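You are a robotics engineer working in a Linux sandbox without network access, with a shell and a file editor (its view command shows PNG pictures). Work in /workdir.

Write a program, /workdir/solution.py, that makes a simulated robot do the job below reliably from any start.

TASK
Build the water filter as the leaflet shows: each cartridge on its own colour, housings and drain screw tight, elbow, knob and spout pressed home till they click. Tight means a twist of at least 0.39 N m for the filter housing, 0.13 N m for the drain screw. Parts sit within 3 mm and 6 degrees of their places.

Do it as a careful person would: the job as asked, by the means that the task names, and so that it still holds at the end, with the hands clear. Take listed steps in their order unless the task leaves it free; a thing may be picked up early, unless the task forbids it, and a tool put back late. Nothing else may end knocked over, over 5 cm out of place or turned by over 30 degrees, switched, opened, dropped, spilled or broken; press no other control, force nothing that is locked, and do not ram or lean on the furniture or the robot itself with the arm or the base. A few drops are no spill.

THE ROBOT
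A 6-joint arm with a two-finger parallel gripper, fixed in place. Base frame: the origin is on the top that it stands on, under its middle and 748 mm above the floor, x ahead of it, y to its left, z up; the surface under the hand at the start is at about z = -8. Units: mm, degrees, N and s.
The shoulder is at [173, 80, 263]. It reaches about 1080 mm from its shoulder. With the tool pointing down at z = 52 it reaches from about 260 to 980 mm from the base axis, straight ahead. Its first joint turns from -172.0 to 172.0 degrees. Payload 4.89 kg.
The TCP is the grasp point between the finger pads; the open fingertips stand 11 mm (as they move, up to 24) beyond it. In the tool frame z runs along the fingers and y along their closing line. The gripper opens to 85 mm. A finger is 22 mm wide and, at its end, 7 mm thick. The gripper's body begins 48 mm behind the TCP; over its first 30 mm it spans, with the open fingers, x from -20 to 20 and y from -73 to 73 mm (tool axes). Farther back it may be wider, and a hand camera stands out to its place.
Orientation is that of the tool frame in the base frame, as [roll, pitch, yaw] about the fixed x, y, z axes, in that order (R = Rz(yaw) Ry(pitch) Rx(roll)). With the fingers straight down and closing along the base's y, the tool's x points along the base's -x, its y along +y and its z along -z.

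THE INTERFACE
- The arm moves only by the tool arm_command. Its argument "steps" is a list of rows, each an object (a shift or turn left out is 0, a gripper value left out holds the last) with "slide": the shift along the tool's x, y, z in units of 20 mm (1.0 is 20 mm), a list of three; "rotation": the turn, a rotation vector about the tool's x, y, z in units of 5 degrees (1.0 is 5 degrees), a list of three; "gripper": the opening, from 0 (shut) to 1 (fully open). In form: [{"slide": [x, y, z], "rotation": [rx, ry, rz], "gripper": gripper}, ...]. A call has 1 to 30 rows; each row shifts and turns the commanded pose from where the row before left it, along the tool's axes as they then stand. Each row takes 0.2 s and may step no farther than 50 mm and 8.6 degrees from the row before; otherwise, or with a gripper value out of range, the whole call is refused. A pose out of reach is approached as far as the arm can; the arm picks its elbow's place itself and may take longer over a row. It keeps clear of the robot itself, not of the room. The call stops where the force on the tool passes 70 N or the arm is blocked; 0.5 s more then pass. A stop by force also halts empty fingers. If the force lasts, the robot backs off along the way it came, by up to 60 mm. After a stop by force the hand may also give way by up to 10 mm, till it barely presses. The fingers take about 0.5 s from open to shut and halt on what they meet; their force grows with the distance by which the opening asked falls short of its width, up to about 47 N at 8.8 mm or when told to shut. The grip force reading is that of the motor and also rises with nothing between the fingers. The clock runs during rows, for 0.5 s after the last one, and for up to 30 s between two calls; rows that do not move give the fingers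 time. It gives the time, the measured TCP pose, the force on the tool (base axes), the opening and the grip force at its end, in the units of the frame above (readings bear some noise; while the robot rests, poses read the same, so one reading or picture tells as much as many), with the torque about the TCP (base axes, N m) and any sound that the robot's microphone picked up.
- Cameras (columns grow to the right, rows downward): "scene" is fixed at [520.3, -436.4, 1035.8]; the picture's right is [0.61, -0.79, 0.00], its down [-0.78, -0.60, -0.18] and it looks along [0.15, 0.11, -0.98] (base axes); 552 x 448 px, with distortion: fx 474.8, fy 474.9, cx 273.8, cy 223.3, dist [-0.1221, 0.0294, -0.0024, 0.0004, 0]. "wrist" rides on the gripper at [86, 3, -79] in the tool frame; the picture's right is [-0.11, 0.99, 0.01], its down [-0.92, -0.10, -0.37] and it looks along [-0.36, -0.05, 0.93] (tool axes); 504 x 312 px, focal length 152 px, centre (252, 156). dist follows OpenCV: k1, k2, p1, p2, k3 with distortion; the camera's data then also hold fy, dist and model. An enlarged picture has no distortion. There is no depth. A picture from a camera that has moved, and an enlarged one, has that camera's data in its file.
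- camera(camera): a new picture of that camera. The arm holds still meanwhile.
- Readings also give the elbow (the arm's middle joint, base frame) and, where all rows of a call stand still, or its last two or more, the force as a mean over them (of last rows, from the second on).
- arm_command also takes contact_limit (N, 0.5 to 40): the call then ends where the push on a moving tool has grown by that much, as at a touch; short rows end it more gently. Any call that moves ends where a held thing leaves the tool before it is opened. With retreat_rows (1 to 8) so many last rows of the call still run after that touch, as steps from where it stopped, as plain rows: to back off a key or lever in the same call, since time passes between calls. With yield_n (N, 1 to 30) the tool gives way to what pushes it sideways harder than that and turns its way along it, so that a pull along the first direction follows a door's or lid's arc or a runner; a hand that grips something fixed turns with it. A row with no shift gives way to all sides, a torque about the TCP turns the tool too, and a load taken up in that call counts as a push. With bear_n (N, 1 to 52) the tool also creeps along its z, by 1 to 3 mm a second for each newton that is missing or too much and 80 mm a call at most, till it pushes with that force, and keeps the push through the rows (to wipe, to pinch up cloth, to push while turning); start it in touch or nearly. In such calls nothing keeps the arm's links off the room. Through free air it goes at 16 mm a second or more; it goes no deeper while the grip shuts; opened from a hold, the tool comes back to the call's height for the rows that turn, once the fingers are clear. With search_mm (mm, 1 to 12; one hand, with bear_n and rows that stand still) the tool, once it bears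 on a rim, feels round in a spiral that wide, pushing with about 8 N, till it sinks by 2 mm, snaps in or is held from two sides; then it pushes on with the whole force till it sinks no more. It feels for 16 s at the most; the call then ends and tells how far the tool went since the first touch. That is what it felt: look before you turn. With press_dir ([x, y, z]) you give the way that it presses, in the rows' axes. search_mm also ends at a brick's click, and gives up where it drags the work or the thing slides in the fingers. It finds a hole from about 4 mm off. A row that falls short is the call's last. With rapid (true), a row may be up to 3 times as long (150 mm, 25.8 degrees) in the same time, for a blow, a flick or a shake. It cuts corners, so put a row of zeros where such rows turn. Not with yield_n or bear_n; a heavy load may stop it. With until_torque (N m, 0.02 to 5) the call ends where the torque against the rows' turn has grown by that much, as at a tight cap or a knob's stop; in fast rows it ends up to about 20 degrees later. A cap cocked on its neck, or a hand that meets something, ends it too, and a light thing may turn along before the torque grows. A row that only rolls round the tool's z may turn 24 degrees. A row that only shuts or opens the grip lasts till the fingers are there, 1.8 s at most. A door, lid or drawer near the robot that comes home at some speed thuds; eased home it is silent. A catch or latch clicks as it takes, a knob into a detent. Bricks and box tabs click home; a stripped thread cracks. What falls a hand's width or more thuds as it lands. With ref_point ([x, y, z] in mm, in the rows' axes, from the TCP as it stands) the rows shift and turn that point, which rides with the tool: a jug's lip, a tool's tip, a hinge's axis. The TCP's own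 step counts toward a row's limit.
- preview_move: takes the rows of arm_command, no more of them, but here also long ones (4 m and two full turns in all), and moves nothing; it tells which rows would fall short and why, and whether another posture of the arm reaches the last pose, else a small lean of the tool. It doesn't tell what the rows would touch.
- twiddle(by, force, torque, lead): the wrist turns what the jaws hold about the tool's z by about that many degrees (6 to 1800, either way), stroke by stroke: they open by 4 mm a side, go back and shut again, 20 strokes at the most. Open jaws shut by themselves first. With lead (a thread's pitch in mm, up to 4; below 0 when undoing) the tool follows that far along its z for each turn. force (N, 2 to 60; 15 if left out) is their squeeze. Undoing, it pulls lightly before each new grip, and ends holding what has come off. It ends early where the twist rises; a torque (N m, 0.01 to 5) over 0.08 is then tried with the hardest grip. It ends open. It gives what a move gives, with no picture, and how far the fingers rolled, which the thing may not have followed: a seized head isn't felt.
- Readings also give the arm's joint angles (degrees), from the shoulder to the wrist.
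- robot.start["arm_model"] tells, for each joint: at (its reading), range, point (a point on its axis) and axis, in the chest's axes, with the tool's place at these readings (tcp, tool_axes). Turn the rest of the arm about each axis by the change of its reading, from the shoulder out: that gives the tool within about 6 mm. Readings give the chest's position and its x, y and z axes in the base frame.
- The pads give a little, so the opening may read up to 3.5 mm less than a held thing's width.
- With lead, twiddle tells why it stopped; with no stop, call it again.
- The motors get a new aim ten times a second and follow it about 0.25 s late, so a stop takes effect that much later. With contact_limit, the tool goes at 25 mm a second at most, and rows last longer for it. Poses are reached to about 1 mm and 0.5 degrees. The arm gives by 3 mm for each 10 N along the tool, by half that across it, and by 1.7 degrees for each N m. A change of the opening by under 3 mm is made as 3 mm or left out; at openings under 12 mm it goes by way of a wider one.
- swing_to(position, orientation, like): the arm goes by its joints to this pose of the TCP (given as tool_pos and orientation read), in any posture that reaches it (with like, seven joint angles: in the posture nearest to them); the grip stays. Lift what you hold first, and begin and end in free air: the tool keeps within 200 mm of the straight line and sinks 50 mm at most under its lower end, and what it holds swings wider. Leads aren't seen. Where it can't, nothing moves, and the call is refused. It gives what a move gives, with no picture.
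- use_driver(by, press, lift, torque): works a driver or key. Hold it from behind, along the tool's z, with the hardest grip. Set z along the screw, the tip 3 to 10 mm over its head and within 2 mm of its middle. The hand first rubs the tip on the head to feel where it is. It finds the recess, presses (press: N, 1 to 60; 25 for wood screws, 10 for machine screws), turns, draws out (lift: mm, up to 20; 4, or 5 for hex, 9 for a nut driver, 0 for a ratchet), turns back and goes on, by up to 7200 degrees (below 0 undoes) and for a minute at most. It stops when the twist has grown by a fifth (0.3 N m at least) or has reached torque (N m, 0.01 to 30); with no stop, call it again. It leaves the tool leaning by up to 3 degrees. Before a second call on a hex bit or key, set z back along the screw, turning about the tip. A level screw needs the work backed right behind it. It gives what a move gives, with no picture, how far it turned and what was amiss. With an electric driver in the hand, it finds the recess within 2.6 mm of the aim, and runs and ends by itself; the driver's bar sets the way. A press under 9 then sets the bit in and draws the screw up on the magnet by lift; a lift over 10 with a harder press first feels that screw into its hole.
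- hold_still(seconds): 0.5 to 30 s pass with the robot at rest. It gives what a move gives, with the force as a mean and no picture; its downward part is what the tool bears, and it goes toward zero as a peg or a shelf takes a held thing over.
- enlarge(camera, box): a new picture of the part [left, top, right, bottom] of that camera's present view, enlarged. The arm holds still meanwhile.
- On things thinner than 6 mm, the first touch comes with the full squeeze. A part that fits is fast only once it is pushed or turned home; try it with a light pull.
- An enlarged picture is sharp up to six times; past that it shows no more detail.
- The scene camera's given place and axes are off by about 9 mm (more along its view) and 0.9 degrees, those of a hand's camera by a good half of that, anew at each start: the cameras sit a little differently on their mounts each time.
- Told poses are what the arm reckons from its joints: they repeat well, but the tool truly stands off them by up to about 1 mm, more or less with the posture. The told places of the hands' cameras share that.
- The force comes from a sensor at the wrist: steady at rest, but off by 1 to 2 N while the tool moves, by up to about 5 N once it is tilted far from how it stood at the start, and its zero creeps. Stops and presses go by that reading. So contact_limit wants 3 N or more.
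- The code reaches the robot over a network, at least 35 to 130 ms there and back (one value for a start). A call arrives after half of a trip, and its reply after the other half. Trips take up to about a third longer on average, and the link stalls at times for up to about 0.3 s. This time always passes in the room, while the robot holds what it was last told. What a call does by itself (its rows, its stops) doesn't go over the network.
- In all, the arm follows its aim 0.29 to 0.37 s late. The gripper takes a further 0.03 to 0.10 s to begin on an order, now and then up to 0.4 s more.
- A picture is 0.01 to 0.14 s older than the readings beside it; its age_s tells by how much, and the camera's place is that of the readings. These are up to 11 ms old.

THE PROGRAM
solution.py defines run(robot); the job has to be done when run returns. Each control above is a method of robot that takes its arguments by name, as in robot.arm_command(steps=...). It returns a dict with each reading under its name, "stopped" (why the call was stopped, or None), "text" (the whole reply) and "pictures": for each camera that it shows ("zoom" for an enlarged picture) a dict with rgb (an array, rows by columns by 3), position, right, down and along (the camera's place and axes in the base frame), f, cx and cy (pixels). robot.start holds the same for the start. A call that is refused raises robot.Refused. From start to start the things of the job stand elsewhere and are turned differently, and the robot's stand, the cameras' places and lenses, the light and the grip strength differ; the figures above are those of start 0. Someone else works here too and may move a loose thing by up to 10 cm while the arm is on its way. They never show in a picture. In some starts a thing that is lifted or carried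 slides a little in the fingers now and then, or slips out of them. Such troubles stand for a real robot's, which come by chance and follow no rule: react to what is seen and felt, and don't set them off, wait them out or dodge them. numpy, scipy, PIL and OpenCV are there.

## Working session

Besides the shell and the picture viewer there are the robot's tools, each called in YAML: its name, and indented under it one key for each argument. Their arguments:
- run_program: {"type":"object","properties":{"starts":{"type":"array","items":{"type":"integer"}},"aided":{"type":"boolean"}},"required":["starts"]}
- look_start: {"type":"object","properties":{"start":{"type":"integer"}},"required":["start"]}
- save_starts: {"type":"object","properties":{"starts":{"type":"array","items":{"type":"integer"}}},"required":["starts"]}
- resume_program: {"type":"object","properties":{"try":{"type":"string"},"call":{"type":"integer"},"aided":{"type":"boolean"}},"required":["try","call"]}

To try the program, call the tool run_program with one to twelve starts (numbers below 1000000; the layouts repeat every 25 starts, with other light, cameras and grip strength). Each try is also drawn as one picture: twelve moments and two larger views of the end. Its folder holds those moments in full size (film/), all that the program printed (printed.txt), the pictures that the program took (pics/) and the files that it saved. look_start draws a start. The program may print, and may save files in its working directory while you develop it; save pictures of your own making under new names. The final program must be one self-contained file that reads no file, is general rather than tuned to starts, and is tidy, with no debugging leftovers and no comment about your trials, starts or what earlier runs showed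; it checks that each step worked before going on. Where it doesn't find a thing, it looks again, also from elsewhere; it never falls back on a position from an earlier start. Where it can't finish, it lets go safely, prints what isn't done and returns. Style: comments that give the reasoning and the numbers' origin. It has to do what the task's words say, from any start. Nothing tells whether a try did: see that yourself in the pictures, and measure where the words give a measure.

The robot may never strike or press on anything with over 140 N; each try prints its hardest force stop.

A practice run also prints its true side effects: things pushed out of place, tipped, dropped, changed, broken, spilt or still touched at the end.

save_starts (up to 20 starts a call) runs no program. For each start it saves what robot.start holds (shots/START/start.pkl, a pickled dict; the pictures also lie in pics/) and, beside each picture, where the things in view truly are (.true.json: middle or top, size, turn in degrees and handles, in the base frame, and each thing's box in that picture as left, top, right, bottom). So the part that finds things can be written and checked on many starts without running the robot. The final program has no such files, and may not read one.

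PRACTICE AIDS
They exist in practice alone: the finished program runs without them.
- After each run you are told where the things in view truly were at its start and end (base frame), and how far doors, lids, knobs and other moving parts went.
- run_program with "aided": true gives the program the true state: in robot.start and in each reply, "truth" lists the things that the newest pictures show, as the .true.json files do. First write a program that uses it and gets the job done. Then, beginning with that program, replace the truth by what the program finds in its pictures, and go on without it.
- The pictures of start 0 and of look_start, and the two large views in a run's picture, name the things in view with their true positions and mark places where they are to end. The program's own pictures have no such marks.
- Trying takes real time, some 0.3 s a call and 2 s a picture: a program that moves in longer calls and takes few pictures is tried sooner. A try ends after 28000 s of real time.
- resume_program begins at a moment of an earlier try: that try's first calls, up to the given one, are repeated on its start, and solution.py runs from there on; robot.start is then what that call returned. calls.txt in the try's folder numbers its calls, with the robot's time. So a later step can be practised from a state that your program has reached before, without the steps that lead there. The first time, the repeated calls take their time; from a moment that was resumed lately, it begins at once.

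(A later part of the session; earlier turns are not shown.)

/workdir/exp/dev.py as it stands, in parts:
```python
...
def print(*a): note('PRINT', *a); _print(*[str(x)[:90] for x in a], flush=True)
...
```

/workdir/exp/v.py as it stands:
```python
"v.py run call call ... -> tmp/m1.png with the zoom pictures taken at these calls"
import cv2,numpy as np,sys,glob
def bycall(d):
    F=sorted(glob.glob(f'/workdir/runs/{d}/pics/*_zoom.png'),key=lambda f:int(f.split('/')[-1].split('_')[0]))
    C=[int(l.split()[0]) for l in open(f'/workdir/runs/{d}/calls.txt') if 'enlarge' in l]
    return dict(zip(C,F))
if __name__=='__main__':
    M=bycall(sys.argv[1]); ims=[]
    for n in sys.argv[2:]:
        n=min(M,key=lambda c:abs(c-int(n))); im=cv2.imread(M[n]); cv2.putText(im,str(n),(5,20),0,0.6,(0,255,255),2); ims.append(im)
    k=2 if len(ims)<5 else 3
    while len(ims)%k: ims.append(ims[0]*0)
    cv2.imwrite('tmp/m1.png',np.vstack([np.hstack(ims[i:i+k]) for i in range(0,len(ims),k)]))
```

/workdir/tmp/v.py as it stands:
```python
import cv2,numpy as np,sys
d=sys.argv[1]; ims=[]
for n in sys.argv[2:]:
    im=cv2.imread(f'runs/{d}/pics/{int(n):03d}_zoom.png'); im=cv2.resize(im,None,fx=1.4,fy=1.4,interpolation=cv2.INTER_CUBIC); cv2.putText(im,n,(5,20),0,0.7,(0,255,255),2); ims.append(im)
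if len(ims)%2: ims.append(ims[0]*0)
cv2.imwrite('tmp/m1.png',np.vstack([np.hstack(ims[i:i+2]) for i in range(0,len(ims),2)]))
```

```bash
cd /workdir && cat exp/p78.py; cat > solution.py <<'EOF'
def run(robot):
    print(robot.start['text'])
    robot.camera(camera='wrist')
    robot.enlarge(camera='wrist', box=[150, 120, 354, 246])
    robot.enlarge(camera='scene', box=[380, 100, 500, 200])
EOF
sed -n 420,700p src/i_job.py
```

```text
def run(robot):
    "from 076_start324 call 588: rebuild the state by hand, then confirm the white cartridge"
    robot = _Robot(robot)
    start = dict(robot.start); start.update(robot.camera(camera='wrist'))
    start['arm_model'] = _pk.load(open('/workdir/shots/24/start.pkl', 'rb'))['arm_model']
    robot.start = start
    f = Fitter(robot); b = f.bench
    L = _pk.load(open('/workdir/runs/076_start324/log.pkl', 'rb')); x = [s for s in L['states'] if s['call'] == 589][0]
    P = lambda p: p and Pose(*p); B = lambda v: v and Box(-v[2], v[2], Pose(v[0], v[1]))
    f.camera.lens = f.planner.lens = Pose(*L['lens']); f.camera.correction = L['cal'][3]
    b.base, b.scale, b.table, b.white, b.walls, b.rack, b.boards = P(x['base']), x['scale'], x['table'], x['white'], [B(v) for v in x['walls']], B(x['rack']), [B(v) for v in x['boards']]
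    b.centre = x['centre']; b.ridge = [B(x['ridge'])]
    top = {}
    for name, pose, at, facing, seated, fast in x['parts']:
        p = Part([k for k, _ in KIT if k.name == name][0], b.scale, P(pose)); p.at, p.facing, p.seated, p.fast = at, facing, seated, fast; b.parts.append(p)
        p.proud = 0
    part = b.parts[9]; part.under = b.parts[2]; part.under.under = b.parts[5]
    try:
        w = 33.2 * b.scale
        b.parts[11].pose = b.parts[11].pose.shifted(np.array([505, 3, 27.5]) - b.parts[11].middle)
        part.pose = Pose(R=turn(UP * 30)) @ part.rests()[1]; part.pose = part.pose.shifted(np.array([551, -187.6, 18.6]) - part.middle)
        read = f.arm.read
        def capped(reply):
            read(reply)
            if _S['calls'] > 330: raise KeyError('cap')
        f.arm.read = capped
        f.let_go(b.parts[12], w + 8)
        print(f.work_on(part, f.confirm), part.seated, part.under.seated)
    except Exception: _tb.print_exc(limit=-2, file=_sys.stdout)
    f.arm.read = read
    f.stand_back()

    def press_home(self, part):
        """Press the part down till it clicks: the spout by its pipe, the others with the shut fingertips."""
        arm, planner, others = self.arm, self.planner, self.bench.obstacles(part)
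        if part.kind is SPOUT:
            grasp = next(planner.picks(part, part.pose, planner.grasps(part, part.pose, SPOUT.grips[:1]), others), None)
            if grasp is None:
                raise Trouble('no way to grip it')
            self.take_hold(part, grasp)
            # It is set upright and turned true first.
            arm.unloaded()
            self.carry(self.bench.seat(part, SPOUT.rest))
        else:
            poses = planner.rolls(part.pose @ ((2 * part.shape.middle[2] + tip_length(0)) * UP), 0, Obstacles(others))
            self.reach_for(part, poses[len(poses) // 2].shifted(5 * UP), 0)
            arm.shift(-10 * UP, step=2, contact_limit=4)
        # A push fit takes up to 49 N; the last pushes add to the 52 N that bearing gives at most.
        start = arm.pose
        for force in (10, 25, 40, 52, 52, None, None, None):
            if force:
                arm.bear(force)
            else:
                arm.shift(-1.5 * UP)
            note('  press', force, arm.pose.p, arm.force, arm.heard)  # DEV
            part.fast = 'snap' in arm.heard or 'click' in arm.heard
            if part.fast or dist(arm.pose.p, start.p) > 10:
                break
        arm.bear(1)
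        self.let_go(part, arm.opening + STRADDLE * (part.kind is SPOUT))

    def recover(self, part, trouble):
        """Free the hand, and see how things stand now."""
        arm, bench = self.arm, self.bench
        arm.rest()
        by_seat = self.over_seat(part, arm.pose, 120)
        if bench.held and arm.opening > 2 and not self.has_entered(part):
            try:
                self.set_down(self.planner.way_to_unload(part, Grasp(arm.pose, arm.pose @ bench.hold, arm.opening)))
            except Blocked:
                self.carry(part.pose.shifted(-400 * UP), contact_limit=4)
        if arm.opening < FULL_OPENING - 3 or isinstance(trouble, Blocked):
            self.let_go(part, arm.opening + RELEASE)
        if isinstance(trouble, Blocked):
            spot = arm.pose.p
            self.sight_base()
            self.find_neighbours(part, spot)
        self.locate(part)
        # In the mishap, the part that it is to cover may have been knocked out.
        if by_seat and part.under and not self.has_entered(part):
            self.locate(part.under)

    def work_on(self, part, step):
        """Repeat the step, which tells when there is no more to do, and get over any trouble. False if it fails."""
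        trouble, troubles = None, []
        for _ in range(20):
            try:
                if trouble or not part.pose:
                    self.recover(part, trouble)
                    trouble = None
                if step(part):
                    return True
                self.locate(part)
            except Trouble as new:
                print(f'{part.kind.name}: {new}')
                trouble = new
                troubles.append(str(new))
                if troubles.count(str(new)) == 5 or self.arm.time > PATIENCE:
                    break
        return False

    def install(self, part):
        """Do the next thing that the part needs. True if it is home and needs nothing more."""
        kind = part.kind
        if part.under and not part.under.seated:
            if not self.work_on(part.under, self.install):
                raise Trouble('the part under it is missing')
        elif not part.seated:
            self.arm.heard = ''
            move = self.planner.next_move(part)
            if move:
                self.transfer(part, move)
            else:
                self.make_room(part)
        elif kind in THREADS and not part.fast:
            self.screw_down(part)
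        elif kind in PUSH_FITS and not part.fast:
            self.press_home(part)
        elif kind is RING and part.proud > 1.5:
            self.tamp(part)
        else:
            return part.proud < min(kind.slack, 5)
        return False

    def confirm(self, part):
        """Look again at a part that is about to be covered, and put it right if need be."""
        if not self.locate(part) and part.under and not self.has_entered(part):
            # It may have taken the part under it along.
            if part.kind in CARTRIDGES and abs(part.pose.z[2]) < 0.9:
                self.stand_up(part)
                return False
            self.locate(part.under)
        return self.install(part)

    def stand_up(self, part):
        """Stand a toppled cartridge on a roomy spot; a tube that is still in it slides out on the way."""
        moves = [move for move in self.planner.moves_aside(part) if move.goal.z[2] > 0.9]
        if moves:
            self.transfer(part, moves[0])
        else:
            self.make_room(part)

    def move_aside(self, part, needed):
        """Bring the part to a roomy spot, if that is needed and can be done."""
        def step(_):
            moves = self.planner.moves_aside(part) if needed(part) else []
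            if moves:
                self.transfer(part, moves[0])
            return not moves

        self.work_on(part, step)

    def make_room(self, part):
        """Free a part that the jaws can't get at: move its neighbour aside, or else push it out."""
        blocks = functools.partial(self.planner.blocks, part=part)
        for other in filter(blocks, self.bench.parts):
            self.move_aside(other, blocks)
            if not blocks(other):
                return
        self.nudge(part)

    def steps(self):
        """The leaflet's steps: each kind of part, its place on the base and its heading there."""
        bench = self.bench
        # The hand mostly comes from the robot's side, so the farthest boss is served first.
        order = np.argsort([-np.linalg.norm(bench.on_base(at, 0)) for at in BOSSES])
        return [(row[boss], BOSSES[boss], 0) for row in ([RING] * 3, [TUBE] * 3, bench.discs, [HOUSING] * 3)
                for boss in order] + FITTINGS

    def build(self):
        """Take the steps in their order, giving the kind of each part when it is home."""
        bench, steps, topmost = self.bench, self.steps(), {}
        for number, (kind, at, facing) in enumerate(steps):
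            loose = [part for part in bench.parts if part.at is None]
            # While only the rings are on, the hand still gets at what lies close by the base.
            for part in loose if number == 3 else ():
                if part.kind not in (TUBE, SPOUT):
                    self.move_aside(part, self.planner.hemmed_in)
            part = min((part for part in loose if part.kind is kind), key=self.planner.pick_cost)
            part.at, part.facing, part.under = at, facing, topmost.get(tuple(at))
            topmost[tuple(at)] = part
            note('PART', number, part.kind.name, part.at[0])  # DEV
            ready = part.under is None or self.work_on(part.under, self.confirm)
            if not (ready and self.work_on(part, self.install)):
                raise Trouble(f"the {kind.name} can't be fitted")
            yield kind

    def stand_back(self):
        """Set down what may still be held, and take the open hand well clear."""
        arm, part = self.arm, self.bench.held
        arm.unloaded()
        try:
            if part:
                arm.shift(-400 * UP, contact_limit=4)
                part.pose = arm.pose @ self.bench.hold
                self.let_go(part, arm.opening + RELEASE)
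            bearing = heading(arm.pose.p)
            self.travel(Pose(520 * level(bearing) + OVERVIEW_HEIGHT * UP, tool_axes(bearing + 180)))
        except Trouble as trouble:
            print(f'The hand stays where it is: {trouble}')


def run(robot):
    fitter = Fitter(robot)
    left = [kind for kind, count in KIT for _ in range(count)]
    try:
        fitter.survey()
        for kind in fitter.build():
            left.remove(kind)
    except Exception as error:
        # Whatever has ended the work, the hand still has to let go and clear out.
        print(f'The work ends here: {error!r}')
    fitter.stand_back()
    print('Not fitted: ' + ', '.join(kind.name for kind in left) if left else 'The water filter is built.')
```

resume_program:
  try: "086_start330"
  call: 1029

```text
start 330: the program ran to its end; ended at 1201 s after 3 calls; force stops 0; side effects: none; picture: runs/087_start330/film.png
truly, at the start (base frame, mm): filter base middle [661.0, -167.0, 21.0], turned -38.0 degrees; seal ring middle [524.0, -260.0, 13.0], turned 133.0 degrees; core tube middle [825.0, -446.0, 53.0], turned 62.0 degrees; sediment cartridge middle [473.0, -319.0, 42.0], turned -72.0 degrees; seal ring middle [604.0, -314.0, 13.0], turned -30.0 degrees; core tube middle [869.0, -394.0, 53.0], turned -6.0 degrees; carbon cartridge middle [439.0, -89.0, 42.0], turned 26.0 degrees; seal ring middle [679.0, -363.0, 13.0], turned 123.0 degrees; core tube middle [912.0, -341.0, 53.0], turned 39.0 degrees; resin cartridge middle [651.0, -21.0, 42.0], turned -99.0 degrees; filter housing middle [495.0, -13.0, 25.0], turned -128.0 degrees; filter housing middle [430.0, 122.0, 25.0], turned 105.0 degrees; filter housing middle [348.0, -251.0, 25.0], turned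 -132.0 degrees; inlet elbow middle [844.0, -225.0, 5.0], turned 92.0 degrees; drain screw middle [796.0, -130.0, 10.0], turned -18.0 degrees; flow knob middle [983.0, -367.0, 12.0], turned -151.0 degrees
truly, at the end (base frame, mm): filter base middle [661.0, -167.0, 21.0], turned -38.0 degrees; sediment cartridge middle [612.0, -96.0, 83.0], turned -57.0 degrees; seal ring middle [742.0, -198.0, 29.0], turned -32.0 degrees; carbon cartridge middle [676.0, -148.0, 83.0], turned 26.0 degrees; resin cartridge middle [743.0, -199.0, 83.0], turned -116.0 degrees; filter housing middle [677.0, -147.0, 92.0], turned -128.0 degrees; filter housing middle [742.0, -198.0, 92.0], turned -114.0 degrees; filter housing middle [612.0, -96.0, 92.0], turned -128.0 degrees; flow knob middle [1011.0, -307.0, 11.0], turned 154.0 degrees; filter spout middle [953.0, -262.0, 72.0], turned 95.0 degrees; filter parts block middle [861.0, -343.0, 6.0], turned -40.0 degrees; water filter leaflet middle [861.0, -13.0, 131.0], turned -38.0 degrees; seal rest middle [602.0, -312.0, 4.0], turned -37.0 degrees
time: 1200.2
tool_pos: [975.5, -365.6, 33.7]
orientation: [179.9, 30.0, 165.7]
contact_force: [2.2, 0.5, -0.6]
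mean force: [2.17, 0.46, -0.76]
wrist_torque: [-0.03, 0.27, -0.01]
grip_width: 32.7
grasp_force: 0.0
joint angles: [-31.7, 76.5, 0.0, 38.7, 144.0, 81.3, -15.2]
elbow: [414.8, -210.9, 362.1]
joints allow a turn about the tool's z of: [190.0, -160.0]
chest position: [-0.0, 0.0, 262.9]
chest axes: [[1.0, 0.0, 0.0], [0.0, 1.0, 0.0], [0.0, 0.0, 1.0]]
```

resume_program:
  try: "086_start330"
  call: 1027

```text
start 330: the program ran to its end; ended at 1198 s after 3 calls; force stops 0; side effects: the hand isn't clear of wf knob; picture: runs/088_start330/film.png
truly, at the start (base frame, mm): filter base middle [661.0, -167.0, 21.0], turned -38.0 degrees; seal ring middle [524.0, -260.0, 13.0], turned 133.0 degrees; core tube middle [825.0, -446.0, 53.0], turned 62.0 degrees; sediment cartridge middle [473.0, -319.0, 42.0], turned -72.0 degrees; seal ring middle [604.0, -314.0, 13.0], turned -30.0 degrees; core tube middle [869.0, -394.0, 53.0], turned -6.0 degrees; carbon cartridge middle [439.0, -89.0, 42.0], turned 26.0 degrees; seal ring middle [679.0, -363.0, 13.0], turned 123.0 degrees; core tube middle [912.0, -341.0, 53.0], turned 39.0 degrees; resin cartridge middle [651.0, -21.0, 42.0], turned -99.0 degrees; filter housing middle [495.0, -13.0, 25.0], turned -128.0 degrees; filter housing middle [430.0, 122.0, 25.0], turned 105.0 degrees; filter housing middle [348.0, -251.0, 25.0], turned -132.0 degrees; inlet elbow middle [844.0, -225.0, 5.0], turned 92.0 degrees; drain screw middle [796.0, -130.0, 10.0], turned -18.0 degrees; flow knob middle [983.0, -367.0, 12.0], turned -151.0 degrees
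truly, at the end (base frame, mm): filter base middle [661.0, -167.0, 21.0], turned -38.0 degrees; sediment cartridge middle [612.0, -96.0, 83.0], turned -57.0 degrees; seal ring middle [742.0, -198.0, 29.0], turned -32.0 degrees; carbon cartridge middle [676.0, -148.0, 83.0], turned 26.0 degrees; resin cartridge middle [743.0, -199.0, 83.0], turned -116.0 degrees; filter housing middle [677.0, -147.0, 92.0], turned -128.0 degrees; filter housing middle [742.0, -198.0, 92.0], turned -114.0 degrees; filter housing middle [612.0, -96.0, 92.0], turned -128.0 degrees; flow knob middle [1011.0, -307.0, 11.0], turned 154.0 degrees; filter spout middle [953.0, -262.0, 72.0], turned 95.0 degrees; filter parts block middle [861.0, -343.0, 6.0], turned -40.0 degrees; water filter leaflet middle [861.0, -13.0, 131.0], turned -38.0 degrees; seal rest middle [602.0, -312.0, 4.0], turned -37.0 degrees
time: 1197.3
tool_pos: [975.6, -365.7, 34.1]
orientation: [-179.7, 29.9, 165.9]
contact_force: [1.9, 0.4, -0.9]
wrist_torque: [-0.03, 0.22, -0.02]
grip_width: 43.5
grasp_force: 0.1
joint angles: [-31.6, 76.5, 0.0, 38.6, 144.0, 81.7, -15.3]
elbow: [416.1, -211.0, 362.0]
joints allow a turn about the tool's z of: [190.0, -160.0]
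chest position: [-0.0, 0.0, 262.9]
chest axes: [[1.0, 0.0, 0.0], [0.0, 1.0, 0.0], [0.0, 0.0, 1.0]]
```

```bash
cd /workdir && ls runs/087_start330/pics runs/088_start330/pics | tail -20
```

```text
runs/087_start330/pics:
1085_wrist.json
1085_wrist.png
1086_zoom.json
1086_zoom.png
1087_zoom.json
1087_zoom.png

runs/088_start330/pics:
1083_wrist.json
1083_wrist.png
1084_zoom.json
1084_zoom.png
1085_zoom.json
1085_zoom.png
```

```bash
cd /workdir && cp tmp/clean_086.py solution.py && cmp solution.py runs/086_start330/solution.py && echo "restored, identical to run 086" && python3 - <<'EOF'
import cv2, numpy as np, sys
sys.path.append('exp')
from v import bycall
M=bycall('086_start330')
fs=[M[1021],M[1024],'runs/088_start330/pics/1083_wrist.png','runs/088_start330/pics/1084_zoom.png','runs/088_start330/pics/1085_zoom.png','runs/087_start330/pics/1085_wrist.png']
ls=['1021','1024 hover','1027 wrist','1027 zoom','1027 scene','1029 wrist']
ims=[]
for f,l in zip(fs,ls):
    im=cv2.resize(cv2.imread(f),(504,312)); im=np.clip(im*1.6,0,255).astype(np.uint8); cv2.putText(im,l,(5,20),0,0.6,(0,255,255),2); ims.append(im)
cv2.imwrite('tmp/m2.png',np.vstack([np.hstack(ims[:3]),np.hstack(ims[3:])]))
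EOF
```

```text
restored, identical to run 086
```

View /workdir/tmp/m2.png

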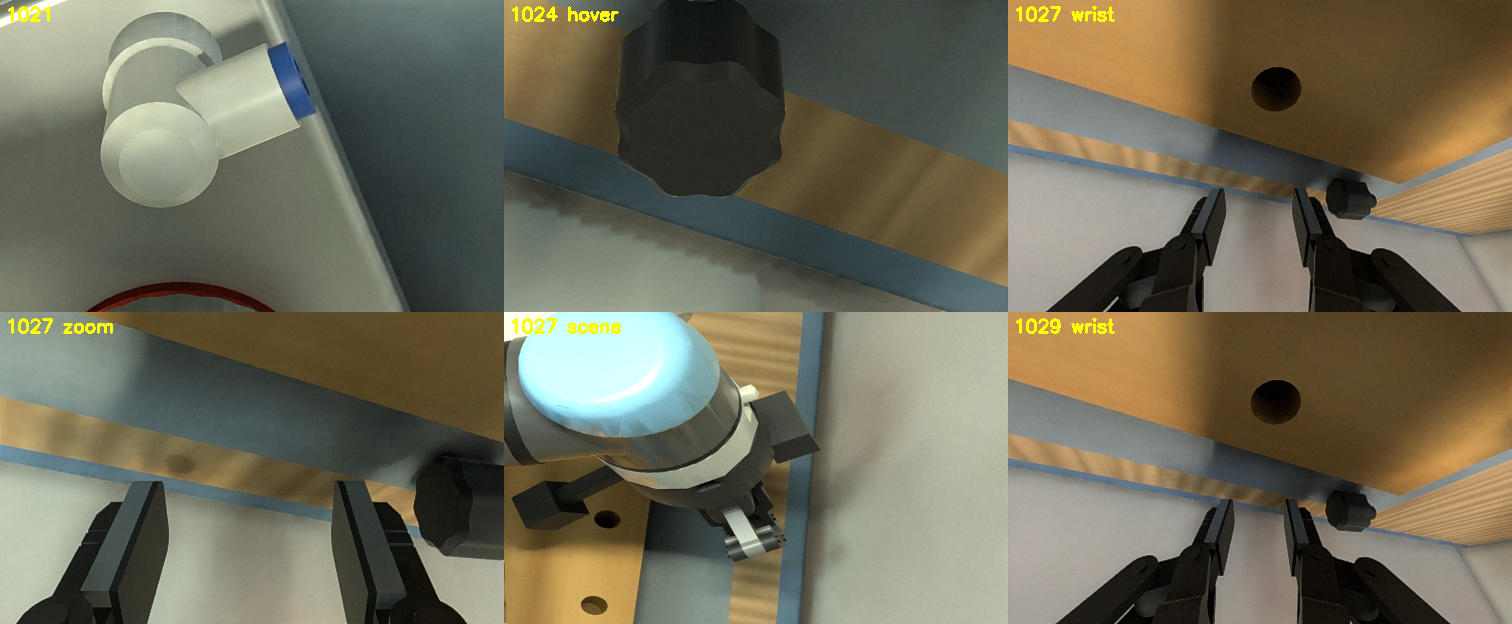

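```bash
cd /workdir && for d in runs/086_start*; do cmp -s solution.py $d/solution.py && s=same || s=DIFFERENT; echo "== $d ($s)"; cat $d/printed.txt; done; python3 -c "import solution; print(callable(solution.run))"; grep -nE "DEV|open\(|truth|imwrite|pickle" solution.py || echo "no debugging leftovers or file access"
```

```text
== runs/086_start328 (same)
seal ring: the jaws missed it
elbow: the jaws missed it
The water filter is built.
== runs/086_start329 (same)
The water filter is built.
== runs/086_start330 (same)
elbow: it has slipped out of the jaws
elbow: it has slipped out of the jaws
knob: the jaws missed it
knob: the jaws missed it
knob: the jaws missed it
knob: it has shifted
The work ends here: Trouble("the knob can't be fitted")
Not fitted: spout, knob
== runs/086_start331 (same)
core tube: it has slipped out of the jaws
core tube: the jaws missed it
The water filter is built.
== runs/086_start332 (same)
elbow: it has slipped out of the jaws
The water filter is built.
== runs/086_start333 (same)
The water filter is built.
== runs/086_start334 (same)
The water filter is built.
== runs/086_start335 (same)
The water filter is built.
== runs/086_start347 (same)
housing: the jaws missed it
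The water filter is built.
== runs/086_start349 (same)
seal ring: it has slipped out of the jaws
housing: it is not where it was
The water filter is built.
True
no debugging leftovers or file access
```

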